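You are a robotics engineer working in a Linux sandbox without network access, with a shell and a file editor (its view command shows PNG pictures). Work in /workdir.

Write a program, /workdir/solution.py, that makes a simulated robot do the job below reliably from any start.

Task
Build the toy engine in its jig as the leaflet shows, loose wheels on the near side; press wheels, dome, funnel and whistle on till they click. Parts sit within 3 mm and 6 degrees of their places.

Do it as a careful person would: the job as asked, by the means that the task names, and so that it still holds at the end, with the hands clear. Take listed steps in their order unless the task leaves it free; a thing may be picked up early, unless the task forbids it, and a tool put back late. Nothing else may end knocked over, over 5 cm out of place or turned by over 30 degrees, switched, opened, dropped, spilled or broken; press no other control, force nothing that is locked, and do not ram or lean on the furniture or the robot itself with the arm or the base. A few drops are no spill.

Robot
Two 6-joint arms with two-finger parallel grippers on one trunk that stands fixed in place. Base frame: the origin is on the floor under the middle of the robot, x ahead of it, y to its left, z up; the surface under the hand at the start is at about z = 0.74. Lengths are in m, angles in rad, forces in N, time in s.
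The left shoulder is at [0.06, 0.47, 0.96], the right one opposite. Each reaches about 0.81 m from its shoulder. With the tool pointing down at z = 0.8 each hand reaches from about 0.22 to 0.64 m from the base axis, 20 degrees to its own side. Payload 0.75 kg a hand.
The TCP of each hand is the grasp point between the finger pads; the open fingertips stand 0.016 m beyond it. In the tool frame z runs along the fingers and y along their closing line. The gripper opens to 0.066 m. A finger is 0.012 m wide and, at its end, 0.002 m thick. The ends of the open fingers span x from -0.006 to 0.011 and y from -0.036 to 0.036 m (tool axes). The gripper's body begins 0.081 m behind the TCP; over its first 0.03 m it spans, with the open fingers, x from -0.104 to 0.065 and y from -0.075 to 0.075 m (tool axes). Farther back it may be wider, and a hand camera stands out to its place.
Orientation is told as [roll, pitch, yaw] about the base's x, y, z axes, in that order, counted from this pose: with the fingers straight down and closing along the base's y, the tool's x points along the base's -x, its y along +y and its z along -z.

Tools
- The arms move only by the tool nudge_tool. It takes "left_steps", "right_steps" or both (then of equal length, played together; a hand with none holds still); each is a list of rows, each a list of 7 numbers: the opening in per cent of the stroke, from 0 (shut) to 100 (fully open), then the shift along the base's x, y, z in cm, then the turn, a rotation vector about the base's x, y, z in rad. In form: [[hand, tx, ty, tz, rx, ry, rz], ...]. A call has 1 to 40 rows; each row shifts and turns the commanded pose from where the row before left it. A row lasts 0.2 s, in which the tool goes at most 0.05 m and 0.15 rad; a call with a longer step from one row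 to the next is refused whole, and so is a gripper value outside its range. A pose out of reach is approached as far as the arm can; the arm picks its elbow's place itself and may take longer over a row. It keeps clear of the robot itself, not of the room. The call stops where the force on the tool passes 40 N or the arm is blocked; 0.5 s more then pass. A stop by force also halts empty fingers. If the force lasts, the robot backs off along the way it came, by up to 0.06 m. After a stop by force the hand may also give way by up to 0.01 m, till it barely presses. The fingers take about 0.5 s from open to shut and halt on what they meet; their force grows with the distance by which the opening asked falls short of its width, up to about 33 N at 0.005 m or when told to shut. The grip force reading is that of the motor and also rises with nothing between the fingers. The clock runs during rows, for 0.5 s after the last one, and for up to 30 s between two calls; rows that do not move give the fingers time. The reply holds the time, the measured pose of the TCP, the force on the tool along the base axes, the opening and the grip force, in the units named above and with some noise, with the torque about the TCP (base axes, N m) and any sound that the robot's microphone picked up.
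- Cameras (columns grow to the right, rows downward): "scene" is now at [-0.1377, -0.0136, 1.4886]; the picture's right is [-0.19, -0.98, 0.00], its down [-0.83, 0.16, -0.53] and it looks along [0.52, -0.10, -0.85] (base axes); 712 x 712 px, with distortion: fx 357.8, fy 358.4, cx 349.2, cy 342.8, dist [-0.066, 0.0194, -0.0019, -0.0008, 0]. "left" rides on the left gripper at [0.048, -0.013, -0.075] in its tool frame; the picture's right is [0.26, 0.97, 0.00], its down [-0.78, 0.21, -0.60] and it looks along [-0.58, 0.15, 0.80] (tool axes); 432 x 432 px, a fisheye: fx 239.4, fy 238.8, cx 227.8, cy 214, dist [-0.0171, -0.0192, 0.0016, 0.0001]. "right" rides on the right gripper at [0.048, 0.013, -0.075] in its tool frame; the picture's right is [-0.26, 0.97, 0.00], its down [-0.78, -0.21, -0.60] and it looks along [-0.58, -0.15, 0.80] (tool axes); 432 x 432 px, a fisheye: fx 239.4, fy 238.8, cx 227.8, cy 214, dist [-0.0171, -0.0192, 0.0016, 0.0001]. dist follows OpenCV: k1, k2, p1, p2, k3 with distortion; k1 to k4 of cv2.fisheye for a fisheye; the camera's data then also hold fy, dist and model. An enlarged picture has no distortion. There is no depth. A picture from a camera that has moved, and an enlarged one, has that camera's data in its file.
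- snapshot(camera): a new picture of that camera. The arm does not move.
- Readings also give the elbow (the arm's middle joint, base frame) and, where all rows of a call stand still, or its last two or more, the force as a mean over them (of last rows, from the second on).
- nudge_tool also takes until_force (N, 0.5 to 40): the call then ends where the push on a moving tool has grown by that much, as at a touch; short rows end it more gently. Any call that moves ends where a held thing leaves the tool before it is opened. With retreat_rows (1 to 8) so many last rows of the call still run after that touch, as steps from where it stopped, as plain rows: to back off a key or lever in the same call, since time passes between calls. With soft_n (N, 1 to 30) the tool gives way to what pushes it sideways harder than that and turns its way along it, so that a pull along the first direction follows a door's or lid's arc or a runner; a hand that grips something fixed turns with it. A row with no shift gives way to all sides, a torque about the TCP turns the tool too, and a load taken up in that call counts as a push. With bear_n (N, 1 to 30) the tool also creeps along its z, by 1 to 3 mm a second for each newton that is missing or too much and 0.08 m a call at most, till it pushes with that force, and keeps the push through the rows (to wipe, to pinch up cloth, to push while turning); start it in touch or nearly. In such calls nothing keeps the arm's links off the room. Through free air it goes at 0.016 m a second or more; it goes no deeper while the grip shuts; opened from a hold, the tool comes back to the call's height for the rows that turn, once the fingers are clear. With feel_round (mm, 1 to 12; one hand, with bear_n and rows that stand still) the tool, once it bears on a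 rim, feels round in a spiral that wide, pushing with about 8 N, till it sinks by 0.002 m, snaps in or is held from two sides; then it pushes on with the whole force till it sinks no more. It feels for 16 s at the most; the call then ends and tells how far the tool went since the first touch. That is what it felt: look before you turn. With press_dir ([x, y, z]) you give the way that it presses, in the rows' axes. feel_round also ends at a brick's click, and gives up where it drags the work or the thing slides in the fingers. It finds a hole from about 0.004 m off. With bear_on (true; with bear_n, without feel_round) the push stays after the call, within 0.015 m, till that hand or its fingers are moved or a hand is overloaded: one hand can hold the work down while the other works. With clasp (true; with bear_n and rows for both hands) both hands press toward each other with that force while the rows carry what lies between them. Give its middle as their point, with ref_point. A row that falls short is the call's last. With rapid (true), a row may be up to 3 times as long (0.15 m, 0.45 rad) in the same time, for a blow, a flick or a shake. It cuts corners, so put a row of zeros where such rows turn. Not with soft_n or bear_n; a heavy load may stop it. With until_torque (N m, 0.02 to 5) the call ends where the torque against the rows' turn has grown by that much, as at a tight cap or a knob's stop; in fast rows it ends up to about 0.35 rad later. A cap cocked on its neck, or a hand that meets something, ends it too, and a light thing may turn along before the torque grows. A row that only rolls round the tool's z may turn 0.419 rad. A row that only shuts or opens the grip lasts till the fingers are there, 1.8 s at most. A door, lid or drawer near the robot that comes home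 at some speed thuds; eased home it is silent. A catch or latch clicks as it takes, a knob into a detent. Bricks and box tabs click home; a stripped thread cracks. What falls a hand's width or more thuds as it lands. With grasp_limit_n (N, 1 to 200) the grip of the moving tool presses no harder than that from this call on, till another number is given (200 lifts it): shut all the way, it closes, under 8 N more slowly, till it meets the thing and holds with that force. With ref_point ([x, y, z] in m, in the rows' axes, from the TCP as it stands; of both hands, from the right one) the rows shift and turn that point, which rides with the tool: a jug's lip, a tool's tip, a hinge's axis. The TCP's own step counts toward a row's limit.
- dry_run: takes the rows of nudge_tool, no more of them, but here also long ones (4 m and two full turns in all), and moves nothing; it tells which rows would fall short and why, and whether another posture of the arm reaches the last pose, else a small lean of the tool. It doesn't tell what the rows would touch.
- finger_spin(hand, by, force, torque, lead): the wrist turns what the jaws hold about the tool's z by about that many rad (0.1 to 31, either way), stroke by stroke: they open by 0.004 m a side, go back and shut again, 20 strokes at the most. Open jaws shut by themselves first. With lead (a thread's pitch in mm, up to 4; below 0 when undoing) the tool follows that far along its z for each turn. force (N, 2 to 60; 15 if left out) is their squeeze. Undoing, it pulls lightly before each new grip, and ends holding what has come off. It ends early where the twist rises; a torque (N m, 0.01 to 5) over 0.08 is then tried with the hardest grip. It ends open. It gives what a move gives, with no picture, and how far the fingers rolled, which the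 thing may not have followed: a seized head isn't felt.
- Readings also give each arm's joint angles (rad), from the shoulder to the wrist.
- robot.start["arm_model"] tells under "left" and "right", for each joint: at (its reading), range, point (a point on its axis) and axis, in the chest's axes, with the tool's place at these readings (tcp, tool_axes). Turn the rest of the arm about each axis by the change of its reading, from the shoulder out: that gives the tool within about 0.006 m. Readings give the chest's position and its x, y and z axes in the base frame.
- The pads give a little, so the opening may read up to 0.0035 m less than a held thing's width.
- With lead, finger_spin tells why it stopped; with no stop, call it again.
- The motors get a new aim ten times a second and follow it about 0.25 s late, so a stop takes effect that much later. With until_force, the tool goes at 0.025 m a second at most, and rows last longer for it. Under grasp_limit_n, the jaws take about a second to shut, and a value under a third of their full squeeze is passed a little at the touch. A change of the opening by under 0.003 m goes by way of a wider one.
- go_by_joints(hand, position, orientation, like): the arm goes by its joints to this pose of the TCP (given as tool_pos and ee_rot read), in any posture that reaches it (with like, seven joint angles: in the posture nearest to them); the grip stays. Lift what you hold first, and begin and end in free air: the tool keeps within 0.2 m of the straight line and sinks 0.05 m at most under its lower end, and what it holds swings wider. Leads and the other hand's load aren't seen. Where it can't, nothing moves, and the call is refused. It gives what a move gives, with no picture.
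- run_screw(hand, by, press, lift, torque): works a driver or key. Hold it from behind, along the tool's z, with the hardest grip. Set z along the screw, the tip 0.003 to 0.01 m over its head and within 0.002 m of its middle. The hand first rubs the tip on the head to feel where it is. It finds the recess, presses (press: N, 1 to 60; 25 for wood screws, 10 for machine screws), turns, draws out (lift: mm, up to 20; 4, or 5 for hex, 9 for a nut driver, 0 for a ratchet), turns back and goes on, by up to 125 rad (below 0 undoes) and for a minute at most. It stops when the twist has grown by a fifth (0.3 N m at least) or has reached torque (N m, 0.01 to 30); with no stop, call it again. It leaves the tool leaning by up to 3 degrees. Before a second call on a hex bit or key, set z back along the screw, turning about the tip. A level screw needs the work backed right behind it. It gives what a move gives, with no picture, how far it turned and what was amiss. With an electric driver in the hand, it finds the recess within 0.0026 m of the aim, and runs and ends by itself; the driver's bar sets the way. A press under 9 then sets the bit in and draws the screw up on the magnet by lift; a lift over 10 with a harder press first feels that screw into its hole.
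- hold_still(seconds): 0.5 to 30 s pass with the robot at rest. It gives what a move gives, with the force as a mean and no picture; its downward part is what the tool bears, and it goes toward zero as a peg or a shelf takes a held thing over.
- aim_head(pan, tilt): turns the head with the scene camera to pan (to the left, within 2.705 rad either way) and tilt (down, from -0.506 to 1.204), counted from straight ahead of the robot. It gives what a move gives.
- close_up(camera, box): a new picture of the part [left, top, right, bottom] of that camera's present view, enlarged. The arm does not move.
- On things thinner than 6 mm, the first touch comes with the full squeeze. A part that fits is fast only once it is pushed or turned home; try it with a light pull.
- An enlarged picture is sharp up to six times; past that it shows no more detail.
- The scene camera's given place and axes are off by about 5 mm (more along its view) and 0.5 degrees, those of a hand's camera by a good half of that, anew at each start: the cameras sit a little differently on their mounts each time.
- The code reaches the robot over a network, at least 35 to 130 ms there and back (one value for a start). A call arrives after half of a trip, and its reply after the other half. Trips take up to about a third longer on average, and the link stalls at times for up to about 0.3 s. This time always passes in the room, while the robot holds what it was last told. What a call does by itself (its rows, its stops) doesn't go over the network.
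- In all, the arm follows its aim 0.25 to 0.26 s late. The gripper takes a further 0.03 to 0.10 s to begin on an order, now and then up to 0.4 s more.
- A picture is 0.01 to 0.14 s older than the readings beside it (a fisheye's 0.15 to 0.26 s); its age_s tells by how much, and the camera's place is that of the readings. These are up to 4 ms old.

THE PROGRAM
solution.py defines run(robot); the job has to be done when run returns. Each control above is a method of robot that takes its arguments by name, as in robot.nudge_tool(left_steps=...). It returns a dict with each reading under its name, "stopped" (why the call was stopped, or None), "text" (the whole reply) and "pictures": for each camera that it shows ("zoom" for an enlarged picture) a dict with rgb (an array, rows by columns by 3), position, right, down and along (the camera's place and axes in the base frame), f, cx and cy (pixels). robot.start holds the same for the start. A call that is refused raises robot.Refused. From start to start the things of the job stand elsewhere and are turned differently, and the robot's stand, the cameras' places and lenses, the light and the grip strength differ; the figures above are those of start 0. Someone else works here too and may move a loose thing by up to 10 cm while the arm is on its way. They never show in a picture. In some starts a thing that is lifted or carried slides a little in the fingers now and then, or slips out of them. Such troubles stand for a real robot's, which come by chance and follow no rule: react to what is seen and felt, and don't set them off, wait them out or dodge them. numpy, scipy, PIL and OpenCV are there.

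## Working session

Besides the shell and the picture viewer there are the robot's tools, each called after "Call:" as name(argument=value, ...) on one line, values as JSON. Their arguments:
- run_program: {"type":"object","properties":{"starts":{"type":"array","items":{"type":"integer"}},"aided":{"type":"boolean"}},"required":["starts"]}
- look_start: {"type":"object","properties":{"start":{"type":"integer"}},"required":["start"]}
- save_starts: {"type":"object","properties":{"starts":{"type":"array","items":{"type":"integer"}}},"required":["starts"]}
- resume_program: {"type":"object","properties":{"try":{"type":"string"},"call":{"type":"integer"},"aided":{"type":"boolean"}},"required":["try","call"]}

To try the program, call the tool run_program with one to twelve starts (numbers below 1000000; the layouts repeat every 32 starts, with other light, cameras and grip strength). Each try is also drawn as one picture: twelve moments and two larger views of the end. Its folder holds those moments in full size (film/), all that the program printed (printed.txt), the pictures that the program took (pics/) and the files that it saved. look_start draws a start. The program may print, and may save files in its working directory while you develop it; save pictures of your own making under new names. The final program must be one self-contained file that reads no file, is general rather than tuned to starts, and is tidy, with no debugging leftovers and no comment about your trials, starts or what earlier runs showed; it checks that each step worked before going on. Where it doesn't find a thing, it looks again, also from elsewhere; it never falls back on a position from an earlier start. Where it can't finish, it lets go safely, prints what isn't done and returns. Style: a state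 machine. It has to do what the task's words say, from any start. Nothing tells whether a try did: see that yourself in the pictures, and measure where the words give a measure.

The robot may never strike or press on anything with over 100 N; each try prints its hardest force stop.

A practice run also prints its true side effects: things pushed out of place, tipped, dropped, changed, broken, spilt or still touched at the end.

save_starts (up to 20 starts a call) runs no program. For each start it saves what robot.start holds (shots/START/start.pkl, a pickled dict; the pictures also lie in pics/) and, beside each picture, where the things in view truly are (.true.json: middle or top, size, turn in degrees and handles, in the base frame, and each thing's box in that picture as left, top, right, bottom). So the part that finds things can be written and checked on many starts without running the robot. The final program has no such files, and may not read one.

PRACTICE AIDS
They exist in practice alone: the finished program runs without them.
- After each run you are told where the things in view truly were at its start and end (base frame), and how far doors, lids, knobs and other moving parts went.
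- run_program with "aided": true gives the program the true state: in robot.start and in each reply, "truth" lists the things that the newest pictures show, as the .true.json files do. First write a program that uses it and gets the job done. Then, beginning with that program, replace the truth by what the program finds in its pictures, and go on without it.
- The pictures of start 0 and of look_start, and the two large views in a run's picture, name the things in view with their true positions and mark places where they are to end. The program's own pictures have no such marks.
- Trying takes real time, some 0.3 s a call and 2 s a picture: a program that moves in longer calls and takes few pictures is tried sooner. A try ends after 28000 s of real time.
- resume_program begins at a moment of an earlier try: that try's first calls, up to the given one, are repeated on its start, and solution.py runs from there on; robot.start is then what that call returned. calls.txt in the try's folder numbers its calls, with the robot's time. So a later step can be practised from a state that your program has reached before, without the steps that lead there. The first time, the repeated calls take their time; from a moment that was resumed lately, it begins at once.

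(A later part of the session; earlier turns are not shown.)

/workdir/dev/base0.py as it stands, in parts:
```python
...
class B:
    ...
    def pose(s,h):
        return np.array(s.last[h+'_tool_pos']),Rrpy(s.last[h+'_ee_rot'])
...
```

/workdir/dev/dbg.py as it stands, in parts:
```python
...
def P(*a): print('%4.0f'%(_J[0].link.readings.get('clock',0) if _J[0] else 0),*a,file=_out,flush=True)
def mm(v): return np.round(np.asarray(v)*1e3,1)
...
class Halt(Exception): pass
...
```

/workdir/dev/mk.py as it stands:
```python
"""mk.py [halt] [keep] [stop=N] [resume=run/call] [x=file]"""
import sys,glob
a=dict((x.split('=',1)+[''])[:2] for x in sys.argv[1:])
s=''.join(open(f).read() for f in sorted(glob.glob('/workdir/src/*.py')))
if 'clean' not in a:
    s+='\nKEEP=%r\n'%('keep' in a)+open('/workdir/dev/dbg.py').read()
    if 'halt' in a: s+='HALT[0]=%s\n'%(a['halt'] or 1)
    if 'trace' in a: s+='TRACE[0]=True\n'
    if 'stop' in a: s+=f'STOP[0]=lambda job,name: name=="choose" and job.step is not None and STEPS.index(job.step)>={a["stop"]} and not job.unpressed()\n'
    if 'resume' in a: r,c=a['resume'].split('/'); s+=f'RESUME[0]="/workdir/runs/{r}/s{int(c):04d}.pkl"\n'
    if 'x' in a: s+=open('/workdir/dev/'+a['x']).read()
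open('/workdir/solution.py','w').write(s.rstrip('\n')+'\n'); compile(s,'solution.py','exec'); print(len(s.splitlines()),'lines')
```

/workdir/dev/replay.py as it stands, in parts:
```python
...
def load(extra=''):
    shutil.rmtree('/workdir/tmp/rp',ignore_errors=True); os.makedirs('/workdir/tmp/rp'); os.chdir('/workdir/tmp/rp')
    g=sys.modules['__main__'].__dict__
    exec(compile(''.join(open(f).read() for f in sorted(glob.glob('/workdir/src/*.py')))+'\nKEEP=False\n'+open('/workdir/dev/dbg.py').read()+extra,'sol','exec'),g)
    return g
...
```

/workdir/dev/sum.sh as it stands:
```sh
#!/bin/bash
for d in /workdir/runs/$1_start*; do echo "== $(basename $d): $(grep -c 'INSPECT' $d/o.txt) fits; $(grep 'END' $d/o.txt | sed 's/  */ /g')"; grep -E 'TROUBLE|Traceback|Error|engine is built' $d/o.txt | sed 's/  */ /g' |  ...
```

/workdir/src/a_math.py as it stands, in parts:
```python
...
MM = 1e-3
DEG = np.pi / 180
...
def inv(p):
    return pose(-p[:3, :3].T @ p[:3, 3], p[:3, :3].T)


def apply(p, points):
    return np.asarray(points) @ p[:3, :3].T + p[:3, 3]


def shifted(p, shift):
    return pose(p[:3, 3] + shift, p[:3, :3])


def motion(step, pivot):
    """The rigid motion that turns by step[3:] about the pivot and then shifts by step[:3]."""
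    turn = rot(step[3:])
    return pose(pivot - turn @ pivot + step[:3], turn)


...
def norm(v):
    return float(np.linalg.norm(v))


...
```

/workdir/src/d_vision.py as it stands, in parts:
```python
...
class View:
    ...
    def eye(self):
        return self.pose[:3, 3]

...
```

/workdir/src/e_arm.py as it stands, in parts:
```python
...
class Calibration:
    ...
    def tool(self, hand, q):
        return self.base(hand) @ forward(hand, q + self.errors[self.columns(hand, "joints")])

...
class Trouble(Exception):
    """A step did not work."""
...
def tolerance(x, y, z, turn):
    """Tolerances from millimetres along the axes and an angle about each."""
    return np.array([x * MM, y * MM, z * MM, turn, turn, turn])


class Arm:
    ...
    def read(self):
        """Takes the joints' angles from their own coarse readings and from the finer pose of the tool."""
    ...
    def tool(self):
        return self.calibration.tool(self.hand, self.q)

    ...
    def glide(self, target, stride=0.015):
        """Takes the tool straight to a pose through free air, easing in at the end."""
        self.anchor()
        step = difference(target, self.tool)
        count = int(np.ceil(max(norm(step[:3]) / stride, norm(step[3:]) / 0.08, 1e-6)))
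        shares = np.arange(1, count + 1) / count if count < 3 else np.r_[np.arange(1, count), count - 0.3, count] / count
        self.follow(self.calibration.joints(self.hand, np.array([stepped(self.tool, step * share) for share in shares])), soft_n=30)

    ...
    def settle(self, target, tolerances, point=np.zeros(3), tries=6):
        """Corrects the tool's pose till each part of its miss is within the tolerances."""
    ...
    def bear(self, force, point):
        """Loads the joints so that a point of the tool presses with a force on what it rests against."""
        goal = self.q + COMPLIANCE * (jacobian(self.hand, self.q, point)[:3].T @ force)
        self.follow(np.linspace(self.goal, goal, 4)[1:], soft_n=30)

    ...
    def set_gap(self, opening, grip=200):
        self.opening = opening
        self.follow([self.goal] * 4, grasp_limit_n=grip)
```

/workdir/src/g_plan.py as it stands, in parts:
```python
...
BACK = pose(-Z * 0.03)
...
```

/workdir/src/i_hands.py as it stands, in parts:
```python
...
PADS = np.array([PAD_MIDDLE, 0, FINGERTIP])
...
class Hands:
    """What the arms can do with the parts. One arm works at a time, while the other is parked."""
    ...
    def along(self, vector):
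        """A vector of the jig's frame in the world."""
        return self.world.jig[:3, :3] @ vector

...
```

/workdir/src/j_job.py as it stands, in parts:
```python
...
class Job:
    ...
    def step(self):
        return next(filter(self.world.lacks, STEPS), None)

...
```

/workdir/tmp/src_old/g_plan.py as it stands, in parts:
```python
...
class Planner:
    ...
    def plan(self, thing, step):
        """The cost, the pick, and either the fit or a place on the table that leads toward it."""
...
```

Call:
run_program(starts=[5,13,2,9], aided=true)

```text
start 5: the program ran to its end; ended at 227 s after 126 calls; force stops 0; side effects: none; picture: runs/037_start5/film.png
truly, at the start (base frame, m): wheeled axle middle [0.278, 0.414, 0.773], turned -28.0 degrees; walnut keeper middle [0.596, 0.196, 0.749], turned 84.0 degrees; wheeled axle middle [0.232, 0.303, 0.773], turned -97.0 degrees; walnut keeper middle [0.347, 0.292, 0.749], turned 25.0 degrees; wheeled axle middle [0.498, 0.184, 0.773], turned 42.0 degrees; walnut keeper middle [0.247, 0.163, 0.749], turned -153.0 degrees; yellow buffer beam middle [0.595, 0.28, 0.75], turned 6.0 degrees; yellow buffer beam middle [0.255, 0.096, 0.75], turned -30.0 degrees; walnut footplate middle [0.34, 0.071, 0.745], turned -83.0 degrees; green boiler middle [0.58, -0.105, 0.762], turned -90.0 degrees; black smokebox middle [0.313, -0.252, 0.762], turned -66.0 degrees; blue cab middle [0.429, -0.333, 0.773], turned -97.0 degrees; white cab roof middle [0.565, 0.077, 0.745], turned 39.0 degrees; loose red wheel middle [0.422, 0.281, 0.746], turned -44.0 degrees; loose red wheel middle [0.397, 0.362, 0.746], turned 59.0 degrees; loose red wheel middle [0.257, 0.495, 0.746], turned 179.0 degrees
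truly, at the end (base frame, m): wheeled axle middle [0.493, 0.104, 0.773], turned -9.0 degrees; walnut keeper middle [0.596, 0.196, 0.749], turned 84.0 degrees; wheeled axle middle [0.232, 0.303, 0.773], turned -97.0 degrees; walnut keeper middle [0.347, 0.292, 0.749], turned 25.0 degrees; wheeled axle middle [0.498, 0.184, 0.773], turned 42.0 degrees; walnut keeper middle [0.247, 0.163, 0.749], turned -153.0 degrees; yellow buffer beam middle [0.595, 0.28, 0.75], turned 6.0 degrees; yellow buffer beam middle [0.255, 0.096, 0.75], turned -30.0 degrees; walnut footplate middle [0.34, 0.071, 0.745], turned -83.0 degrees; green boiler middle [0.58, -0.105, 0.762], turned -90.0 degrees; black smokebox middle [0.313, -0.252, 0.762], turned -66.0 degrees; blue cab middle [0.429, -0.333, 0.773], turned -97.0 degrees; white cab roof middle [0.565, 0.077, 0.745], turned 39.0 degrees; loose red wheel middle [0.422, 0.281, 0.746], turned -44.0 degrees; loose red wheel middle [0.397, 0.362, 0.746], turned 59.0 degrees; loose red wheel middle [0.257, 0.495, 0.746], turned 179.0 degrees

start 13: the program ran to its end; ended at 261 s after 178 calls; force stops 0; side effects: none; picture: runs/037_start13/film.png
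truly, at the start (base frame, m): wheeled axle middle [0.521, 0.085, 0.773], turned 59.0 degrees; walnut keeper middle [0.228, 0.248, 0.749], turned -87.0 degrees; wheeled axle middle [0.607, 0.161, 0.773], turned -73.0 degrees; walnut keeper middle [0.528, -0.009, 0.749], turned 97.0 degrees; wheeled axle middle [0.496, 0.303, 0.773], turned 138.0 degrees; walnut keeper middle [0.396, 0.279, 0.749], turned -31.0 degrees; yellow buffer beam middle [0.3, 0.057, 0.75], turned 52.0 degrees; yellow buffer beam middle [0.231, 0.13, 0.75], turned -135.0 degrees; walnut footplate middle [0.294, -0.124, 0.745], turned 112.0 degrees; green boiler middle [0.502, -0.281, 0.762], turned -173.0 degrees; black smokebox middle [0.332, -0.361, 0.762], turned -68.0 degrees; blue cab middle [0.455, -0.374, 0.773], turned -129.0 degrees; white cab roof middle [0.585, -0.1, 0.745], turned 117.0 degrees; loose red wheel middle [0.313, 0.128, 0.746], turned -58.0 degrees; loose red wheel middle [0.431, 0.155, 0.746], turned 2.0 degrees; loose red wheel middle [0.455, 0.392, 0.746], turned 88.0 degrees
truly, at the end (base frame, m): wheeled axle middle [0.521, 0.085, 0.773], turned 59.0 degrees; walnut keeper middle [0.228, 0.248, 0.749], turned -87.0 degrees; wheeled axle middle [0.607, 0.161, 0.773], turned -73.0 degrees; wheeled axle middle [0.488, 0.0, 0.773], turned 113.0 degrees; walnut keeper middle [0.396, 0.279, 0.749], turned -31.0 degrees; yellow buffer beam middle [0.3, 0.057, 0.75], turned 52.0 degrees; yellow buffer beam middle [0.231, 0.13, 0.75], turned -135.0 degrees; walnut footplate middle [0.294, -0.124, 0.745], turned 112.0 degrees; green boiler middle [0.502, -0.281, 0.762], turned -173.0 degrees; black smokebox middle [0.332, -0.361, 0.762], turned -68.0 degrees;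 blue cab middle [0.455, -0.374, 0.773], turned -129.0 degrees; white cab roof middle [0.585, -0.1, 0.745], turned 117.0 degrees; loose red wheel middle [0.313, 0.128, 0.746], turned -58.0 degrees; loose red wheel middle [0.431, 0.155, 0.746], turned 2.0 degrees; loose red wheel middle [0.455, 0.392, 0.746], turned 88.0 degrees; yellow dome middle [0.228, -0.478, 0.752], turned 72.0 degrees

start 2: the program ran to its end; ended at 324 s after 168 calls; force stops 0; side effects: none; picture: runs/037_start2/film.png
truly, at the start (base frame, m): wheeled axle middle [0.457, 0.4, 0.773], turned 84.0 degrees; walnut keeper middle [0.491, 0.021, 0.749], turned -24.0 degrees; wheeled axle middle [0.237, 0.131, 0.773], turned 111.0 degrees; walnut keeper middle [0.35, 0.175, 0.749], turned 2.0 degrees; wheeled axle middle [0.608, 0.422, 0.773], turned 151.0 degrees; walnut keeper middle [0.245, 0.276, 0.749], turned -30.0 degrees; yellow buffer beam middle [0.511, 0.128, 0.75], turned -133.0 degrees; yellow buffer beam middle [0.439, 0.504, 0.75], turned -76.0 degrees; walnut footplate middle [0.35, -0.026, 0.745], turned 87.0 degrees; green boiler middle [0.519, -0.059, 0.762], turned -2.0 degrees; black smokebox middle [0.432, -0.339, 0.762], turned 95.0 degrees; blue cab middle [0.286, -0.398, 0.773], turned 4.0 degrees; white cab roof middle [0.557, -0.368, 0.745], turned -17.0 degrees; loose red wheel middle [0.626, 0.309, 0.746], turned -55.0 degrees; loose red wheel middle [0.359, 0.344, 0.746], turned 138.0 degrees; loose red wheel middle [0.331, 0.454, 0.746], turned -172.0 degrees
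truly, at the end (base frame, m): wheeled axle middle [0.457, 0.4, 0.773], turned 84.0 degrees; walnut keeper middle [0.491, 0.021, 0.749], turned -24.0 degrees; wheeled axle middle [0.491, 0.099, 0.773], turned 130.0 degrees; walnut keeper middle [0.35, 0.175, 0.749], turned 2.0 degrees; wheeled axle middle [0.608, 0.422, 0.773], turned 151.0 degrees; walnut keeper middle [0.245, 0.276, 0.749], turned -30.0 degrees; yellow buffer beam middle [0.511, 0.128, 0.75], turned -133.0 degrees; yellow buffer beam middle [0.439, 0.504, 0.75], turned -76.0 degrees; walnut footplate middle [0.35, -0.026, 0.745], turned 87.0 degrees; green boiler middle [0.519, -0.059, 0.762], turned -2.0 degrees; black smokebox middle [0.432, -0.339, 0.762], turned 95.0 degrees; blue cab middle [0.286, -0.398, 0.773], turned 4.0 degrees; white cab roof middle [0.557, -0.368, 0.745], turned -17.0 degrees; loose red wheel middle [0.626, 0.309, 0.746], turned -55.0 degrees; loose red wheel middle [0.359, 0.344, 0.746], turned 138.0 degrees; loose red wheel middle [0.331, 0.454, 0.746], turned -172.0 degrees

start 9: the program ran to its end; ended at 256 s after 141 calls; force stops 0; side effects: none; picture: runs/037_start9/film.png
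truly, at the start (base frame, m): wheeled axle middle [0.5, -0.075, 0.773], turned 104.0 degrees; walnut keeper middle [0.231, 0.092, 0.749], turned 104.0 degrees; wheeled axle middle [0.265, 0.292, 0.773], turned -165.0 degrees; walnut keeper middle [0.453, 0.183, 0.749], turned 105.0 degrees; wheeled axle middle [0.447, 0.402, 0.773], turned 13.0 degrees; walnut keeper middle [0.498, 0.236, 0.749], turned -51.0 degrees; yellow buffer beam middle [0.291, 0.199, 0.75], turned -139.0 degrees; yellow buffer beam middle [0.355, 0.423, 0.75], turned 75.0 degrees; walnut footplate middle [0.278, -0.145, 0.745], turned -91.0 degrees; green boiler middle [0.568, -0.319, 0.762], turned 9.0 degrees; black smokebox middle [0.252, -0.37, 0.762], turned -126.0 degrees; blue cab middle [0.493, -0.45, 0.773], turned 51.0 degrees; white cab roof middle [0.352, -0.315, 0.745], turned -87.0 degrees; loose red wheel middle [0.494, 0.076, 0.746], turned -79.0 degrees; loose red wheel middle [0.301, 0.108, 0.746], turned -118.0 degrees; loose red wheel middle [0.339, 0.302, 0.746], turned 137.0 degrees
truly, at the end (base frame, m): wheeled axle middle [0.501, -0.076, 0.773], turned 104.0 degrees; walnut keeper middle [0.231, 0.092, 0.749], turned 104.0 degrees; wheeled axle middle [0.475, -0.037, 0.773], turned -162.0 degrees; walnut keeper middle [0.453, 0.183, 0.749], turned 105.0 degrees; wheeled axle middle [0.447, 0.402, 0.773], turned 13.0 degrees; walnut keeper middle [0.498, 0.236, 0.749], turned -51.0 degrees; yellow buffer beam middle [0.291, 0.199, 0.75], turned -139.0 degrees; walnut footplate middle [0.278, -0.145, 0.745], turned -91.0 degrees; green boiler middle [0.568, -0.319, 0.762], turned 9.0 degrees; black smokebox middle [0.252, -0.37, 0.762], turned -126.0 degrees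; blue cab middle [0.493, -0.45, 0.773], turned 51.0 degrees; white cab roof middle [0.352, -0.315, 0.745], turned -87.0 degrees; loose red wheel middle [0.494, 0.076, 0.746], turned -79.0 degrees; loose red wheel middle [0.301, 0.108, 0.746], turned -118.0 degrees; yellow dome middle [0.25, -0.448, 0.752], turned -101.0 degrees; black funnel middle [0.365, -0.134, 0.762], turned 114.0 degrees
```

```bash
cd /workdir; for s in 5 13 2 9; do echo == $s; grep -E 'RELEASE|TROUBLE|PLAN|Error' runs/037_start$s/o.txt | sed 's/  */ /g; s/\[ /[/g' | cut -c1-220; done
```

```text
== 5
 148 PLAN s54 [the axle at +52 mm] axle at [274. 429.] left lean 45>45 w 8.0 cost 1.0+1.2 FIT 2s
 201 RELEASE 0.0 (431, 774, 88) [-0.1 1.9] | (428, 774, 89) [-3.5 1.7] (428, 774, 89) [-3.5 1.5] > (428, 774, 88) (428, 774, 88)
 227 RELEASE 0.6 (431, 774, 87) [0.1 2.6] | (428, 774, 88) [-2.9 2.9] (429, 775, 88) [-2. 3.3] > (493, 773, 0) (493, 773, 0)
== 13
 139 PLAN s55 [the axle at +52 mm] axle at [501. 294.] left lean 45>45 w 8.0 cost 1.0+1.2 FIT 2s
 236 RELEASE 0.0 (431, 774, 88) [-0.4 1.9] | (428, 775, 88) [-3.1 2.5] (428, 775, 88) [-3.1 2.4] > (429, 774, 87) (429, 774, 87)
 261 RELEASE 0.6 (431, 774, 87) [-0. 2.5] | (429, 775, 88) [-2.1 3.3] (429, 775, 88) [-1.9 3.6] > (488, 773, 0) (488, 773, 0)
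== 2
 232 PLAN s89 [the axle at +52 mm] axle at [239. 132.] left lean 45>45 w 8.0 cost 1.0+1.2 FIT 2s
 299 RELEASE 0.0 (433, 774, 88) [1.4 1.8] | (428, 774, 89) [-3.1 2.1] (428, 774, 89) [-2.9 2.1] > (428, 774, 88) (428, 774, 88)
 324 RELEASE 0.6 (432, 774, 88) [1. 2.] | (428, 775, 89) [-2.8 3.2] (429, 776, 89) [-2.3 3.3] > (491, 773, 0) (491, 773, 0)
== 9
 165 PLAN s58 [the axle at +52 mm] axle at [264. 282.] left lean 45>45 w 8.0 cost 1.0+1.2 FIT 2s
 231 RELEASE 0.0 (430, 773, 89) [-0.5 1.1] | (428, 775, 89) [-2.8 2.6] (428, 773, 89) [-2.9 1.1] > (428, 773, 89) (428, 773, 89)
 255 RELEASE 0.6 (431, 774, 88) [-0. 2.4] | (428, 775, 88) [-2.7 3.3] (428, 776, 89) [-2.4 4.3] > (475, 773, 0) (475, 773, 0)
```

```bash
cd /workdir; cat > dev/x1.py <<'EOF'
def AX(): 
    j=_J[0]; p=apply(j.world.jig,(0,j.plan.step.y,.033)); t=[x for x in j.link.readings['truth'] if 'axle' in x['name']]
    if not t: return (0,0,90)
    x=min(t,key=lambda x:norm(np.array(x['centre'])[:2]-p[:2]-(.02,0))); return (round(x['centre'][0]*1e3),round(x['centre'][2]*1e3),x['tilt'])
N=[0]
def _rest_axle(s,level):
    arm=s.load.arm; rnd=np.random.default_rng(N[0]); J=inv(s.world.jig)
    pad=lambda: mm(apply(J@arm.tool,PADS)-apply(J@level,PADS))[::2]
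    while N[0]<12:
        k=N[0]%3; N[0]+=1; dz=rnd.uniform(-.6,.6); dip,x,z,F,g=[(3.5,-2.8,.8,(1.5,0),0),(2,-3.2,.2,(1.5,.5),0),(3.5,-2.8,.8,(1.5,0),1)][k]
        dipped=motion(np.r_[0,0,dz*MM,s.along(Y)*dip*DEG],apply(level,PADS))@level
        arm.glide(shifted(dipped,Z*3*MM)); c=_calls[0]
        arm.settle(shifted(dipped,s.along(np.array([x,0,z])*MM)),tolerance(.5,.6,.5,.015),PADS,tries=4); log=[_calls[0]-c,AX(),pad()]
        arm.bear(s.along(-F[0]*X-F[1]*Z),PADS); log+=[AX(),pad()]
        if g: arm.set_gap(0,g); log+=[AX()]
        arm.set_gap(.02); b=AX(); P('RELEASE',k,'%.1f'%dz,*log,'>',b)
        if b[2]<80: s.load.thing.pose=s.load.place; s.way_out=arm.tool@BACK; s.load=None; s.world.things.remove(_J[0].plan.thing); raise Trouble('fell')
        t=shifted(level,s.along(-X*2.5*MM+Z*(.05*np.radians(90-b[2])))); arm.glide(shifted(t,Z*.004)); arm.settle(t,tolerance(.5,.6,.5,.02),PADS); arm.set_gap(0)
        arm.glide(shifted(level,Z*.005)); s.look()
        level=pose(s.along(X*2.5*MM))@PLACE[0]@s.load.hold
        arm.settle(shifted(level,Z*.004),tolerance(.7,.6,.7,.02),PADS,3)
    raise Halt()
Hands.rest_axle=_rest_axle
PLACE=[None]; _look=Hands.look
def look(s,seat=None):
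    if seat is not None: look.seat=seat
    r=_look(s,getattr(look,'seat',np.eye(4))); PLACE[0]=r[1]; return r
Hands.look=look
plan_ahead=lambda *a:None
EOF
python3 dev/mk.py halt=4 stop=3 x=x1.py
```

```text
2373 lines
```

Call:
run_program(starts=[5,13,9], aided=true)

```text
start 5: the program ran to its end; ended at 460 s after 365 calls; force stops 0; side effects: en axle2 is still touched; picture: runs/038_start5/film.png
truly, at the start (base frame, m): wheeled axle middle [0.278, 0.414, 0.773], turned -28.0 degrees; walnut keeper middle [0.596, 0.196, 0.749], turned 84.0 degrees; wheeled axle middle [0.232, 0.303, 0.773], turned -97.0 degrees; walnut keeper middle [0.347, 0.292, 0.749], turned 25.0 degrees; wheeled axle middle [0.498, 0.184, 0.773], turned 42.0 degrees; walnut keeper middle [0.247, 0.163, 0.749], turned -153.0 degrees; yellow buffer beam middle [0.595, 0.28, 0.75], turned 6.0 degrees; yellow buffer beam middle [0.255, 0.096, 0.75], turned -30.0 degrees; walnut footplate middle [0.34, 0.071, 0.745], turned -83.0 degrees; green boiler middle [0.58, -0.105, 0.762], turned -90.0 degrees; black smokebox middle [0.313, -0.252, 0.762], turned -66.0 degrees; blue cab middle [0.429, -0.333, 0.773], turned -97.0 degrees; white cab roof middle [0.565, 0.077, 0.745], turned 39.0 degrees; loose red wheel middle [0.422, 0.281, 0.746], turned -44.0 degrees; loose red wheel middle [0.397, 0.362, 0.746], turned 59.0 degrees; loose red wheel middle [0.257, 0.495, 0.746], turned 179.0 degrees
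truly, at the end (base frame, m): wheeled axle middle [0.497, 0.099, 0.773], turned -13.0 degrees; walnut keeper middle [0.596, 0.196, 0.749], turned 84.0 degrees; wheeled axle middle [0.432, 0.101, 0.777], turned -87.0 degrees; walnut keeper middle [0.347, 0.292, 0.749], turned 25.0 degrees; wheeled axle middle [0.498, 0.184, 0.773], turned 42.0 degrees; walnut keeper middle [0.247, 0.163, 0.749], turned -153.0 degrees; yellow buffer beam middle [0.595, 0.28, 0.75], turned 6.0 degrees; yellow buffer beam middle [0.255, 0.096, 0.75], turned -30.0 degrees; walnut footplate middle [0.34, 0.071, 0.745], turned -83.0 degrees; green boiler middle [0.58, -0.105, 0.762], turned -90.0 degrees; black smokebox middle [0.313, -0.252, 0.762], turned -66.0 degrees; blue cab middle [0.429, -0.333, 0.773], turned -97.0 degrees; white cab roof middle [0.565, 0.077, 0.745], turned 39.0 degrees; loose red wheel middle [0.422, 0.281, 0.746], turned -44.0 degrees; loose red wheel middle [0.397, 0.362, 0.746], turned 59.0 degrees; loose red wheel middle [0.257, 0.495, 0.746], turned 179.0 degrees
Setback: fell.

start 13: the program ran to its end; ended at 493 s after 401 calls; force stops 0; side effects: en axle1 is still touched; picture: runs/038_start13/film.png
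truly, at the start (base frame, m): wheeled axle middle [0.521, 0.085, 0.773], turned 59.0 degrees; walnut keeper middle [0.228, 0.248, 0.749], turned -87.0 degrees; wheeled axle middle [0.607, 0.161, 0.773], turned -73.0 degrees; walnut keeper middle [0.528, -0.009, 0.749], turned 97.0 degrees; wheeled axle middle [0.496, 0.303, 0.773], turned 138.0 degrees; walnut keeper middle [0.396, 0.279, 0.749], turned -31.0 degrees; yellow buffer beam middle [0.3, 0.057, 0.75], turned 52.0 degrees; yellow buffer beam middle [0.231, 0.13, 0.75], turned -135.0 degrees; walnut footplate middle [0.294, -0.124, 0.745], turned 112.0 degrees; green boiler middle [0.502, -0.281, 0.762], turned -173.0 degrees; black smokebox middle [0.332, -0.361, 0.762], turned -68.0 degrees; blue cab middle [0.455, -0.374, 0.773], turned -129.0 degrees; white cab roof middle [0.585, -0.1, 0.745], turned 117.0 degrees; loose red wheel middle [0.313, 0.128, 0.746], turned -58.0 degrees; loose red wheel middle [0.431, 0.155, 0.746], turned 2.0 degrees; loose red wheel middle [0.455, 0.392, 0.746], turned 88.0 degrees
truly, at the end (base frame, m): wheeled axle middle [0.429, 0.002, 0.774], turned -78.0 degrees; walnut keeper middle [0.228, 0.248, 0.749], turned -87.0 degrees; wheeled axle middle [0.607, 0.161, 0.773], turned -73.0 degrees; walnut keeper middle [0.53, -0.01, 0.749], turned 99.0 degrees; wheeled axle middle [0.485, 0.0, 0.773], turned 96.0 degrees; walnut keeper middle [0.396, 0.279, 0.749], turned -31.0 degrees; yellow buffer beam middle [0.3, 0.057, 0.75], turned 52.0 degrees; yellow buffer beam middle [0.231, 0.13, 0.75], turned -135.0 degrees; walnut footplate middle [0.294, -0.124, 0.745], turned 112.0 degrees; green boiler middle [0.502, -0.281, 0.762], turned -173.0 degrees; black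 smokebox middle [0.332, -0.361, 0.762], turned -68.0 degrees; blue cab middle [0.455, -0.374, 0.773], turned -129.0 degrees; white cab roof middle [0.585, -0.1, 0.745], turned 117.0 degrees; loose red wheel middle [0.313, 0.128, 0.746], turned -58.0 degrees; loose red wheel middle [0.431, 0.155, 0.746], turned 2.0 degrees; loose red wheel middle [0.455, 0.392, 0.746], turned 88.0 degrees
Setback: fell.

start 9: the program ran to its end; ended at 705 s after 511 calls; force stops 0; side effects: en axle1 is still touched; picture: runs/038_start9/film.png
truly, at the start (base frame, m): wheeled axle middle [0.5, -0.075, 0.773], turned 104.0 degrees; walnut keeper middle [0.231, 0.092, 0.749], turned 104.0 degrees; wheeled axle middle [0.265, 0.292, 0.773], turned -165.0 degrees; walnut keeper middle [0.453, 0.183, 0.749], turned 105.0 degrees; wheeled axle middle [0.447, 0.402, 0.773], turned 13.0 degrees; walnut keeper middle [0.498, 0.236, 0.749], turned -51.0 degrees; yellow buffer beam middle [0.291, 0.199, 0.75], turned -139.0 degrees; yellow buffer beam middle [0.355, 0.423, 0.75], turned 75.0 degrees; walnut footplate middle [0.278, -0.145, 0.745], turned -91.0 degrees; green boiler middle [0.568, -0.319, 0.762], turned 9.0 degrees; black smokebox middle [0.252, -0.37, 0.762], turned -126.0 degrees; blue cab middle [0.493, -0.45, 0.773], turned 51.0 degrees; white cab roof middle [0.352, -0.315, 0.745], turned -87.0 degrees; loose red wheel middle [0.494, 0.076, 0.746], turned -79.0 degrees; loose red wheel middle [0.301, 0.108, 0.746], turned -118.0 degrees; loose red wheel middle [0.339, 0.302, 0.746], turned 137.0 degrees
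truly, at the end (base frame, m): wheeled axle middle [0.423, -0.05, 0.842], turned 22.0 degrees; walnut keeper middle [0.231, 0.092, 0.749], turned 104.0 degrees; wheeled axle middle [0.475, -0.043, 0.773], turned -147.0 degrees; walnut keeper middle [0.453, 0.183, 0.749], turned 105.0 degrees; wheeled axle middle [0.43, -0.048, 0.773], turned 90.0 degrees; walnut keeper middle [0.498, 0.236, 0.749], turned -51.0 degrees; yellow buffer beam middle [0.291, 0.199, 0.75], turned -139.0 degrees; yellow buffer beam middle [0.355, 0.423, 0.75], turned 75.0 degrees; walnut footplate middle [0.278, -0.145, 0.745], turned -91.0 degrees; green boiler middle [0.568, -0.319, 0.762], turned 9.0 degrees; black smokebox middle [0.252, -0.37, 0.762], turned -126.0 degrees; blue cab middle [0.493, -0.45, 0.773], turned 51.0 degrees; white cab roof middle [0.352, -0.315, 0.745], turned -87.0 degrees; loose red wheel middle [0.494, 0.076, 0.746], turned -79.0 degrees; loose red wheel middle [0.301, 0.108, 0.746], turned -118.0 degrees; loose red wheel middle [0.339, 0.302, 0.746], turned 137.0 degrees
Setback: the axle is not in the fingers as it was.
Setback: the axle is not where it was.
Setback: the axle is not in the fingers as it was.
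Setback: the axle is not in the fingers as it was.
```

```bash
cd /workdir; for s in 5 13 9; do echo == $s; grep -E 'RELEASE|TROUBLE|PLAN|Error|END' runs/038_start$s/o.txt | sed 's/  */ /g; s/\[ /[/g' | cut -c1-220; done
```

```text
== 5
 147 PLAN s54 [the axle at +52 mm] axle at [274. 429.] left lean 45>45 w 8.0 cost 1.0+1.2 FIT 3s
 200 RELEASE 0 0.2 4 (429, 774, 88) [-2.5 1.7] (429, 774, 88) [-2.6 1.8] > (429, 774, 87)
 219 RELEASE 1 -0.3 3 (428, 773, 90) [-2.7 -0.2] (429, 773, 90) [-2.1 -0. ] > (430, 775, 85)
 234 RELEASE 2 -0.6 1 (428, 773, 89) [-2.6 0.7] (428, 773, 89) [-2.5 0.6] (428, 773, 89) > (428, 773, 89)
 253 RELEASE 0 -0.6 4 (428, 773, 89) [-2.7 0.9] (429, 774, 90) [-1.9 1.8] > (430, 775, 83)
 273 RELEASE 1 0.4 4 (431, 773, 90) [-3.6 -0.6] (431, 773, 91) [-3.7 -1.1] > (497, 773, 0)
 273 TROUBLE fell
 281 PLAN s188 [the axle at +52 mm] axle at [228. 317.] left lean 45>45 w 8.0 cost 1.0+1.2 FIT 2s
 340 RELEASE 2 0.4 4 (429, 775, 89) [-1.7 2.7] (429, 774, 89) [-2.6 1.3] (428, 773, 90) > (428, 774, 88)
 359 RELEASE 0 0.4 3 (428, 773, 89) [-2.3 1.2] (428, 773, 89) [-2.3 1.1] > (428, 774, 88)
 375 RELEASE 1 0.0 4 (428, 773, 90) [-2.5 0.2] (428, 773, 90) [-2.4 0.1] > (428, 773, 90)
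 396 RELEASE 2 -0.3 3 (428, 773, 89) [-2.6 0.8] (428, 773, 90) [-2.6 0.6] (428, 773, 90) > (428, 773, 90)
 413 RELEASE 0 -0.5 4 (428, 773, 89) [-2.8 0.8] (428, 773, 89) [-2.7 0.7] > (428, 773, 89)
 430 RELEASE 1 -0.1 4 (428, 773, 90) [-2.6 0.2] (428, 773, 90) [-2.4 0.1] > (429, 774, 88)
 448 RELEASE 2 -0.1 3 (428, 773, 90) [-3.1 0.9] (428, 773, 90) [-3.1 0.9] (428, 774, 90) > (429, 774, 88)
 460 END calls 365 views 64 real 378 cpu 59
== 13
 146 PLAN s55 [the axle at +52 mm] axle at [501. 294.] left lean 45>45 w 8.0 cost 1.0+1.2 FIT 3s
 200 RELEASE 0 0.2 4 (429, 774, 88) [-1.8 1.8] (429, 774, 88) [-1.5 2.1] > (485, 773, 0)
 200 TROUBLE fell
 208 PLAN s110 [the axle at +52 mm] axle at [524. 80.] left lean 45>45 w 8.0 cost 1.0+1.2 FIT 4s
 289 RELEASE 1 0.0 4 (428, 773, 89) [-2.9 1. ] (428, 773, 89) [-3. 0.9] > (428, 773, 89)
 310 RELEASE 2 0.5 4 (428, 774, 88) [-2.5 1.7] (428, 774, 89) [-2.5 1.4] (428, 774, 89) > (428, 773, 88)
 326 RELEASE 0 -0.4 4 (428, 773, 89) [-2.2 1. ] (429, 774, 89) [-1.7 1.6] > (430, 775, 85)
 346 RELEASE 1 0.5 4 (428, 773, 89) [-2.4 0.8] (428, 773, 89) [-2.3 0.7] > (428, 773, 89)
 363 RELEASE 2 -0.2 4 (428, 773, 90) [-2.8 0.3] (428, 773, 90) [-2.7 0.6] (428, 773, 90) > (429, 774, 88)
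 382 RELEASE 0 -0.1 2 (428, 773, 90) [-2.8 0.5] (428, 773, 90) [-3. 0.4] > (429, 774, 87)
 400 RELEASE 1 0.4 4 (428, 773, 90) [-2.5 0.8] (428, 773, 90) [-2.9 0.6] > (428, 773, 89)
 420 RELEASE 2 -0.1 4 (428, 773, 90) [-2.7 0.6] (428, 773, 90) [-2.7 0.3] (428, 773, 91) > (429, 775, 85)
 440 RELEASE 0 0.1 4 (428, 773, 89) [-2.6 1.5] (428, 773, 89) [-2.5 1.6] > (428, 774, 88)
 459 RELEASE 1 -0.6 4 (428, 773, 90) [-2.6 0.3] (428, 773, 90) [-2.6 0.5] > (428, 774, 88)
 480 RELEASE 2 0.3 4 (428, 773, 89) [-2.3 1.2] (428, 773, 89) [-2.2 1.1] (428, 773, 90) > (429, 774, 87)
 493 END calls 401 views 66 real 412 cpu 64
== 9
 159 PLAN s58 [the axle at +52 mm] axle at [264. 282.] left lean 45>45 w 8.0 cost 1.0+1.2 FIT 3s
 237 RELEASE 0 0.2 4 (429, 774, 88) [-2.7 1.4] (429, 773, 89) [-2.4 1.1] > (429, 775, 85)
 257 RELEASE 1 -0.3 4 (428, 773, 89) [-2.4 1. ] (428, 774, 89) [-2.2 1.5] > (429, 774, 88)
 278 RELEASE 2 -0.6 4 (428, 774, 90) [-2.3 1.9] (428, 774, 90) [-2.5 1.6] (428, 773, 90) > (428, 773, 89)
 298 RELEASE 0 -0.6 4 (428, 773, 90) [-2. 0.5] (428, 773, 90) [-1.8 0.4] > (428, 773, 89)
 316 RELEASE 1 0.4 4 (428, 773, 89) [-2.2 0.9] (429, 775, 89) [-1.7 2.2] > (430, 775, 84)
 325 TROUBLE the axle is not in the fingers as it was
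 335 PLAN s237 [the axle at +52 mm] axle at [444. 390.] left lean 45>45 w 8.0 cost 1.0+1.2 FIT 5s
 353 TROUBLE the axle is not where it was
 359 PLAN s248 [the axle at +52 mm] axle at [401. 312.] left lean 45>45 w 8.0 cost 1.0+1.2 FIT 4s
 420 RELEASE 2 0.4 4 (428, 774, 89) [-2.2 2.2] (428, 774, 89) [-2.5 2.3] (428, 775, 89) > (428, 774, 90)
 440 RELEASE 0 0.4 3 (428, 774, 90) [-2.9 0.9] (428, 774, 90) [-3. 1.] > (428, 774, 90)
 459 RELEASE 1 0.0 4 (428, 774, 89) [-2.6 1.7] (428, 775, 89) [-2.6 2.9] > (428, 774, 90)
 478 RELEASE 2 -0.3 4 (428, 774, 89) [-2.5 1.5] (428, 774, 90) [-2.4 0.9] (428, 774, 90) > (428, 773, 90)
 496 RELEASE 0 -0.5 2 (429, 773, 91) [-2.3 0.1] (429, 773, 91) [-2.4 -0.2] > (429, 773, 91)
 516 RELEASE 1 -0.1 4 (428, 773, 91) [-2.2 0.1] (428, 773, 91) [-2.4 -0.1] > (428, 773, 91)
 537 RELEASE 2 -0.1 4 (428, 773, 91) [-2.5 0.1] (428, 773, 91) [-2.5 0. ] (428, 773, 91) > (428, 773, 91)
 545 TROUBLE the axle is not in the fingers as it was
 654 PLAN s469 [the axle at +52 mm] axle at [498. -84.] right lean 45>45 w 8.0 cost 1.0+1.2 FIT 3s
 705 TROUBLE the axle is not in the fingers as it was
 705 END calls 511 views 101 real 578 cpu 102
```

```bash
cd /workdir; python3 - <<'EOF'
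s=open('dev/x1.py').read()
s=s.replace("[(3.5,-2.8,.8,(1.5,0),0),(2,-3.2,.2,(1.5,.5),0),(3.5,-2.8,.8,(1.5,0),1)]","[(2.5,-3.2,.5,(5,0),0),(2.5,-3.2,.5,(5,0),1),(2.5,-3.2,1.,(7,0),1)]").replace("tries=4); log","tries=3); log").replace("N[0]<12","N[0]<18")
s=s.replace("t=shifted(level,s.along(-X*2.5*MM+Z*(.05*np.radians(90-b[2]))));","t=shifted(level,s.along(-X*(3*MM-.02*np.radians(90-b[2]))+Z*(.05*np.radians(90-b[2])))); t=motion(np.r_[0,0,0,s.along(Y)*(90-b[2])*DEG],apply(t,PADS))@t;")
open('dev/x1.py','w').write(s)
EOF
python3 dev/mk.py halt=3 stop=3 x=x1.py
```

```text
2373 lines
```

Call:
run_program(starts=[37,45,41], aided=true)

```text
start 37: the program ran to its end; ended at 567 s after 465 calls; force stops 0; side effects: en axle1 is still touched; picture: runs/039_start37/film.png
truly, at the start (base frame, m): wheeled axle middle [0.279, 0.414, 0.773], turned -28.0 degrees; walnut keeper middle [0.596, 0.196, 0.749], turned 84.0 degrees; wheeled axle middle [0.232, 0.303, 0.773], turned -97.0 degrees; walnut keeper middle [0.347, 0.292, 0.749], turned 25.0 degrees; wheeled axle middle [0.498, 0.183, 0.773], turned 42.0 degrees; walnut keeper middle [0.247, 0.163, 0.749], turned -153.0 degrees; yellow buffer beam middle [0.595, 0.28, 0.75], turned 6.0 degrees; yellow buffer beam middle [0.255, 0.096, 0.75], turned -30.0 degrees; walnut footplate middle [0.34, 0.071, 0.745], turned -83.0 degrees; green boiler middle [0.58, -0.105, 0.762], turned -90.0 degrees; black smokebox middle [0.313, -0.253, 0.762], turned -66.0 degrees; blue cab middle [0.429, -0.333, 0.773], turned -97.0 degrees; white cab roof middle [0.565, 0.076, 0.745], turned 39.0 degrees; loose red wheel middle [0.422, 0.28, 0.746], turned -44.0 degrees; loose red wheel middle [0.397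, 0.362, 0.746], turned 59.0 degrees; loose red wheel middle [0.257, 0.495, 0.746], turned 179.0 degrees
truly, at the end (base frame, m): wheeled axle middle [0.43, 0.101, 0.778], turned -95.0 degrees; walnut keeper middle [0.596, 0.196, 0.749], turned 84.0 degrees; wheeled axle middle [0.494, 0.105, 0.773], turned -8.0 degrees; walnut keeper middle [0.347, 0.292, 0.749], turned 25.0 degrees; wheeled axle middle [0.498, 0.183, 0.773], turned 42.0 degrees; walnut keeper middle [0.247, 0.163, 0.749], turned -153.0 degrees; yellow buffer beam middle [0.595, 0.28, 0.75], turned 6.0 degrees; yellow buffer beam middle [0.255, 0.096, 0.75], turned -30.0 degrees; walnut footplate middle [0.34, 0.071, 0.745], turned -83.0 degrees; green boiler middle [0.58, -0.105, 0.762], turned -90.0 degrees; black smokebox middle [0.313, -0.253, 0.762], turned -66.0 degrees; blue cab middle [0.429, -0.333, 0.773], turned -97.0 degrees; white cab roof middle [0.565, 0.076, 0.745], turned 39.0 degrees; loose red wheel middle [0.422, 0.28, 0.746], turned -44.0 degrees; loose red wheel middle [0.397, 0.362, 0.746], turned 59.0 degrees; loose red wheel middle [0.257, 0.495, 0.746], turned 179.0 degrees
Setback: the axle is not in the fingers as it was.

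start 45: the program ran to its end; ended at 499 s after 426 calls; force stops 0; side effects: en axle3 is still touched; picture: runs/039_start45/film.png
truly, at the start (base frame, m): wheeled axle middle [0.521, 0.085, 0.773], turned 59.0 degrees; walnut keeper middle [0.228, 0.248, 0.749], turned -87.0 degrees; wheeled axle middle [0.607, 0.161, 0.773], turned -73.0 degrees; walnut keeper middle [0.528, -0.009, 0.749], turned 97.0 degrees; wheeled axle middle [0.496, 0.302, 0.773], turned 138.0 degrees; walnut keeper middle [0.397, 0.279, 0.749], turned -31.0 degrees; yellow buffer beam middle [0.3, 0.057, 0.75], turned 52.0 degrees; yellow buffer beam middle [0.231, 0.13, 0.75], turned -135.0 degrees; walnut footplate middle [0.294, -0.124, 0.745], turned 112.0 degrees; green boiler middle [0.502, -0.281, 0.762], turned -173.0 degrees; black smokebox middle [0.332, -0.361, 0.762], turned -68.0 degrees; blue cab middle [0.455, -0.374, 0.773], turned -129.0 degrees; white cab roof middle [0.585, -0.1, 0.745], turned 117.0 degrees; loose red wheel middle [0.314, 0.128, 0.746], turned -58.0 degrees; loose red wheel middle [0.431, 0.155, 0.746], turned 2.0 degrees; loose red wheel middle [0.455, 0.392, 0.746], turned 88.0 degrees
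truly, at the end (base frame, m): wheeled axle middle [0.521, 0.085, 0.773], turned 59.0 degrees; walnut keeper middle [0.228, 0.248, 0.749], turned -87.0 degrees; wheeled axle middle [0.607, 0.161, 0.773], turned -73.0 degrees; walnut keeper middle [0.528, -0.009, 0.749], turned 97.0 degrees; wheeled axle middle [0.431, 0.001, 0.775], turned 90.0 degrees; walnut keeper middle [0.397, 0.279, 0.749], turned -31.0 degrees; yellow buffer beam middle [0.3, 0.057, 0.75], turned 52.0 degrees; yellow buffer beam middle [0.231, 0.13, 0.75], turned -135.0 degrees; walnut footplate middle [0.294, -0.124, 0.745], turned 112.0 degrees; green boiler middle [0.502, -0.281, 0.762], turned -173.0 degrees; black smokebox middle [0.332, -0.361, 0.762], turned -68.0 degrees; blue cab middle [0.455, -0.374, 0.773], turned -129.0 degrees; white cab roof middle [0.585, -0.1, 0.745], turned 117.0 degrees; loose red wheel middle [0.431, 0.155, 0.746], turned 2.0 degrees; loose red wheel middle [0.455, 0.392, 0.746], turned 88.0 degrees; yellow dome middle [0.228, -0.478, 0.752], turned 72.0 degrees

start 41: the program ran to its end; ended at 720 s after 572 calls; force stops 0; side effects: en axle1 is still touched; picture: runs/039_start41/film.png
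truly, at the start (base frame, m): wheeled axle middle [0.5, -0.075, 0.773], turned 104.0 degrees; walnut keeper middle [0.231, 0.092, 0.749], turned 104.0 degrees; wheeled axle middle [0.265, 0.292, 0.773], turned -165.0 degrees; walnut keeper middle [0.453, 0.183, 0.749], turned 105.0 degrees; wheeled axle middle [0.447, 0.402, 0.773], turned 13.0 degrees; walnut keeper middle [0.498, 0.236, 0.749], turned -51.0 degrees; yellow buffer beam middle [0.291, 0.199, 0.75], turned -139.0 degrees; yellow buffer beam middle [0.355, 0.423, 0.75], turned 75.0 degrees; walnut footplate middle [0.278, -0.145, 0.745], turned -91.0 degrees; green boiler middle [0.568, -0.319, 0.762], turned 9.0 degrees; black smokebox middle [0.252, -0.37, 0.762], turned -126.0 degrees; blue cab middle [0.493, -0.45, 0.773], turned 51.0 degrees; white cab roof middle [0.352, -0.315, 0.745], turned -87.0 degrees; loose red wheel middle [0.494, 0.076, 0.746], turned -79.0 degrees; loose red wheel middle [0.301, 0.108, 0.746], turned -118.0 degrees; loose red wheel middle [0.339, 0.302, 0.746], turned 137.0 degrees
truly, at the end (base frame, m): wheeled axle middle [0.423, -0.05, 0.841], turned -22.0 degrees; walnut keeper middle [0.231, 0.092, 0.749], turned 104.0 degrees; wheeled axle middle [0.472, -0.043, 0.773], turned 9.0 degrees; walnut keeper middle [0.453, 0.183, 0.749], turned 105.0 degrees; wheeled axle middle [0.431, -0.047, 0.773], turned -96.0 degrees; walnut keeper middle [0.498, 0.236, 0.749], turned -51.0 degrees; yellow buffer beam middle [0.291, 0.199, 0.75], turned -139.0 degrees; yellow buffer beam middle [0.355, 0.423, 0.75], turned 75.0 degrees; walnut footplate middle [0.278, -0.145, 0.745], turned -91.0 degrees; green boiler middle [0.568, -0.319, 0.762], turned 9.0 degrees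; black smokebox middle [0.252, -0.37, 0.762], turned -126.0 degrees; blue cab middle [0.493, -0.45, 0.773], turned 51.0 degrees; white cab roof middle [0.352, -0.315, 0.745], turned -87.0 degrees; loose red wheel middle [0.494, 0.076, 0.746], turned -79.0 degrees; loose red wheel middle [0.301, 0.108, 0.746], turned -118.0 degrees; loose red wheel middle [0.339, 0.302, 0.746], turned 137.0 degrees
Setback: the axle is not in the fingers as it was.
Setback: fell.
Setback: the axle is not in the fingers as it was.
```

```bash
cd /workdir; for s in 37 45 41; do echo == $s; grep -E 'RELEASE|TROUBLE|PLAN|Error|END' runs/039_start$s/o.txt | sed 's/  */ /g; s/\[ /[/g; s/RELEASE//; s/, /,/g' | cut -c5-220; done
```

```text
== 37
 PLAN s54 [the axle at +52 mm] axle at [234. 296.] left lean 45>45 w 8.0 cost 1.0+1.2 FIT 3s
  0 0.2 3 (428,773,90) [-3.2 0.2] (428,773,90) [-3.5 0.5] > (428,773,89)
  1 -0.3 2 (428,773,90) [-2.8 0.1] (428,773,90) [-2.9 0. ] (428,773,90) > (429,774,88)
  2 -0.6 3 (428,773,89) [-2.3 1. ] (428,773,89) [-2.6 1.1] (428,773,89) > (428,773,89)
  0 -0.6 3 (428,773,89) [-2.3 1.1] (428,773,89) [-2.3 1. ] > (428,774,88)
  1 0.4 3 (428,774,89) [-2.8 1.8] (428,774,89) [-2.8 1.6] (428,774,89) > (428,774,88)
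  2 0.5 3 (428,774,88) [-2.7 1.9] (428,774,88) [-2.8 1.8] (428,774,90) > (428,773,89)
  0 0.1 3 (428,773,89) [-2.6 0.9] (428,773,90) [-2.5 0.3] > (428,773,90)
  1 0.3 3 (428,773,89) [-2.2 1.2] (428,774,89) [-2.6 1.3] (428,774,89) > (428,773,89)
  2 0.1 3 (428,773,89) [-2.6 1. ] (428,773,90) [-3. -0.1] (428,773,90) > (428,773,90)
  0 0.5 3 (428,774,88) [-2.3 2.1] (428,774,88) [-2.3 2.2] > (429,774,88)
  1 0.4 3 (428,774,90) [-2.4 1. ] (428,774,90) [-2.4 1.3] (428,774,89) > (429,774,88)
  2 -0.6 3 (428,773,90) [-3.1 0.4] (428,773,90) [-3.2 0.4] (428,773,90) > (428,773,90)
 TROUBLE the axle is not in the fingers as it was
 PLAN s318 [the axle at +52 mm] axle at [281. 406.] left lean 45>45 w 8.0 cost 1.0+1.2 FIT 5s
  0 -0.3 3 (428,773,89) [-2.4 1.6] (428,773,89) [-2.4 1.5] > (428,773,89)
  1 0.5 3 (428,774,88) [-2.2 1.4] (428,773,89) [-2.3 1.1] (428,773,89) > (428,773,88)
  2 -0.4 3 (428,774,88) [-3. 1.7] (428,774,88) [-3. 1.8] (429,775,88) > (429,774,87)
  0 -0.4 3 (429,773,89) [-2.4 0.9] (428,773,90) [-3.5 0.3] > (428,774,88)
  1 -0.2 3 (429,773,89) [-2.4 1.2] (428,773,88) [-2.6 1.4] (428,773,89) > (428,773,89)
  2 -0.3 3 (428,773,89) [-2. 0.6] (428,773,90) [-2.1 0.2] (428,773,90) > (428,773,89)
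 END calls 465 views 78 real 491 cpu 87
== 45
 PLAN s55 [the axle at +52 mm] axle at [496. 301.] left lean 45>45 w 8.0 cost 1.0+1.2 FIT 5s
  0 0.2 3 (429,774,89) [-2.4 1.6] (428,773,89) [-2.7 0.7] > (429,773,89)
  1 -0.3 3 (428,773,89) [-2.7 0.3] (428,773,90) [-2.7 -0.1] (428,773,90) > (429,774,88)
  2 -0.6 3 (428,774,88) [-2.8 1.2] (428,773,89) [-3.1 0.9] (428,773,89) > (428,773,89)
  0 -0.6 3 (428,773,90) [-3.1 0.5] (428,773,90) [-3.1 0.5] > (428,773,89)
  1 0.4 2 (428,773,89) [-3.2 0.7] (428,773,90) [-3.3 0.5] (428,773,90) > (428,773,89)
  2 0.5 3 (428,774,88) [-2.4 1.6] (428,773,89) [-2.5 1.1] (428,773,89) > (428,774,88)
  0 0.1 3 (428,773,89) [-2.7 1. ] (428,773,89) [-2.8 1. ] > (428,773,89)
  1 0.3 3 (428,774,89) [-2.6 1.5] (428,774,89) [-2.6 1.3] (428,774,90) > (428,773,88)
  2 0.1 3 (428,773,90) [-2.3 0.5] (428,773,90) [-2.4 0.5] (428,773,90) > (428,774,88)
  0 0.5 3 (428,773,89) [-2.5 0.6] (428,773,90) [-2.6 0.2] > (428,773,89)
  1 0.4 3 (428,774,88) [-2.1 2.4] (428,775,89) [-2.2 2.7] (428,774,88) > (429,774,88)
  2 -0.6 3 (428,774,88) [-2. 1.5] (428,773,89) [-2. 1.2] (428,773,89) > (428,773,89)
  0 0.4 3 (428,773,89) [-1.9 1.1] (428,773,90) [-1.7 0.3] > (429,774,88)
  1 -0.6 3 (428,773,89) [-2. 1.4] (428,774,89) [-2. 1.6] (429,774,87) > (429,774,87)
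  2 0.3 3 (428,774,88) [-2. 2.3] (428,774,88) [-2.1 2. ] (428,774,89) > (428,773,88)
  0 -0.4 1 (428,773,90) [-2.9 0.5] (428,773,90) [-3. 0.3] > (428,773,89)
  1 0.4 3 (428,774,89) [-2.2 1.7] (428,774,89) [-2.1 2.1] (428,774,89) > (429,774,87)
  2 0.0 3 (428,773,89) [-2.4 1.1] (428,775,88) [-2.4 2.8] (428,774,89) > (428,774,88)
 END calls 426 views 65 real 414 cpu 70
== 41
 PLAN s57 [the axle at +52 mm] axle at [274. 308.] left lean 45>45 w 8.0 cost 1.0+1.2 FIT 3s
  0 0.2 3 (429,773,89) [-2.5 1.1] (428,773,89) [-2.8 0.6] > (428,773,90)
  1 -0.3 2 (429,773,89) [-2.8 0.7] (429,773,89) [-2.9 0.5] (429,773,90) > (429,773,89)
  2 -0.6 3 (429,773,89) [-2.1 1. ] (429,773,89) [-2.3 0.8] (428,773,90) > (428,773,89)
  0 -0.6 3 (429,773,89) [-2.2 1. ] (429,773,89) [-2.3 1.1] > (429,774,87)
  1 0.4 3 (429,776,88) [-2.4 3.5] (428,775,89) [-2.6 2.9] (428,775,89) > (428,774,88)
  2 0.5 3 (428,773,89) [-2.3 0.8] (428,773,90) [-2.5 -0.1] (428,773,90) > (428,773,89)
  0 0.1 3 (428,773,89) [-2.5 1.1] (428,773,89) [-2.3 1.2] > (428,773,88)
  1 0.3 2 (429,773,88) [-2.9 1.1] (428,774,88) [-3.2 1.2] (428,773,89) > (428,773,89)
  2 0.1 3 (428,774,89) [-2.1 1.5] (428,774,89) [-2.2 1.7] (428,774,90) > (429,774,88)
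  0 0.5 3 (428,774,88) [-2.3 1.5] (428,774,88) [-2.3 1.6] > (428,774,88)
  1 0.4 3 (428,774,89) [-2.4 1.4] (428,775,89) [-2.3 3.1] (428,776,88) > (430,775,85)
  2 -0.6 3 (428,773,90) [-2.7 0.3] (428,773,90) [-2.7 0.5] (428,773,90) > (428,774,88)
  0 0.4 3 (428,773,89) [-1.8 0.8] (428,773,89) [-1.7 0.7] > (428,773,88)
  1 -0.6 3 (428,774,89) [-1.8 1.8] (428,775,89) [-1.9 1.9] (428,774,89) > (428,774,88)
  2 0.3 3 (428,774,90) [-1.7 2. ] (428,774,90) [-1.8 1.5] (428,773,90) > (428,773,89)
  0 -0.4 3 (428,773,89) [-1.9 0.8] (428,773,89) [-2.2 0.8] > (428,773,89)
  1 0.4 3 (428,774,89) [-2.2 1.8] (428,774,89) [-2.2 2. ] (428,774,89) > (428,774,88)
 TROUBLE the axle is not in the fingers as it was
 PLAN s436 [the axle at +52 mm] axle at [460. 420.] left lean 45>45 w 8.0 cost 1.0+1.2 FIT 6s
  2 0.4 3 (472,773,0) [-1.9 3.1] (472,773,0) [-2. 3.9] (472,773,0) > (472,773,0)
 TROUBLE fell
 PLAN s526 [the axle at +52 mm] axle at [511. -63.] right lean 45>45 w 8.0 cost 1.0+1.2 FIT 4s
 TROUBLE the axle is not in the fingers as it was
 END calls 572 views 101 real 602 cpu 104
```

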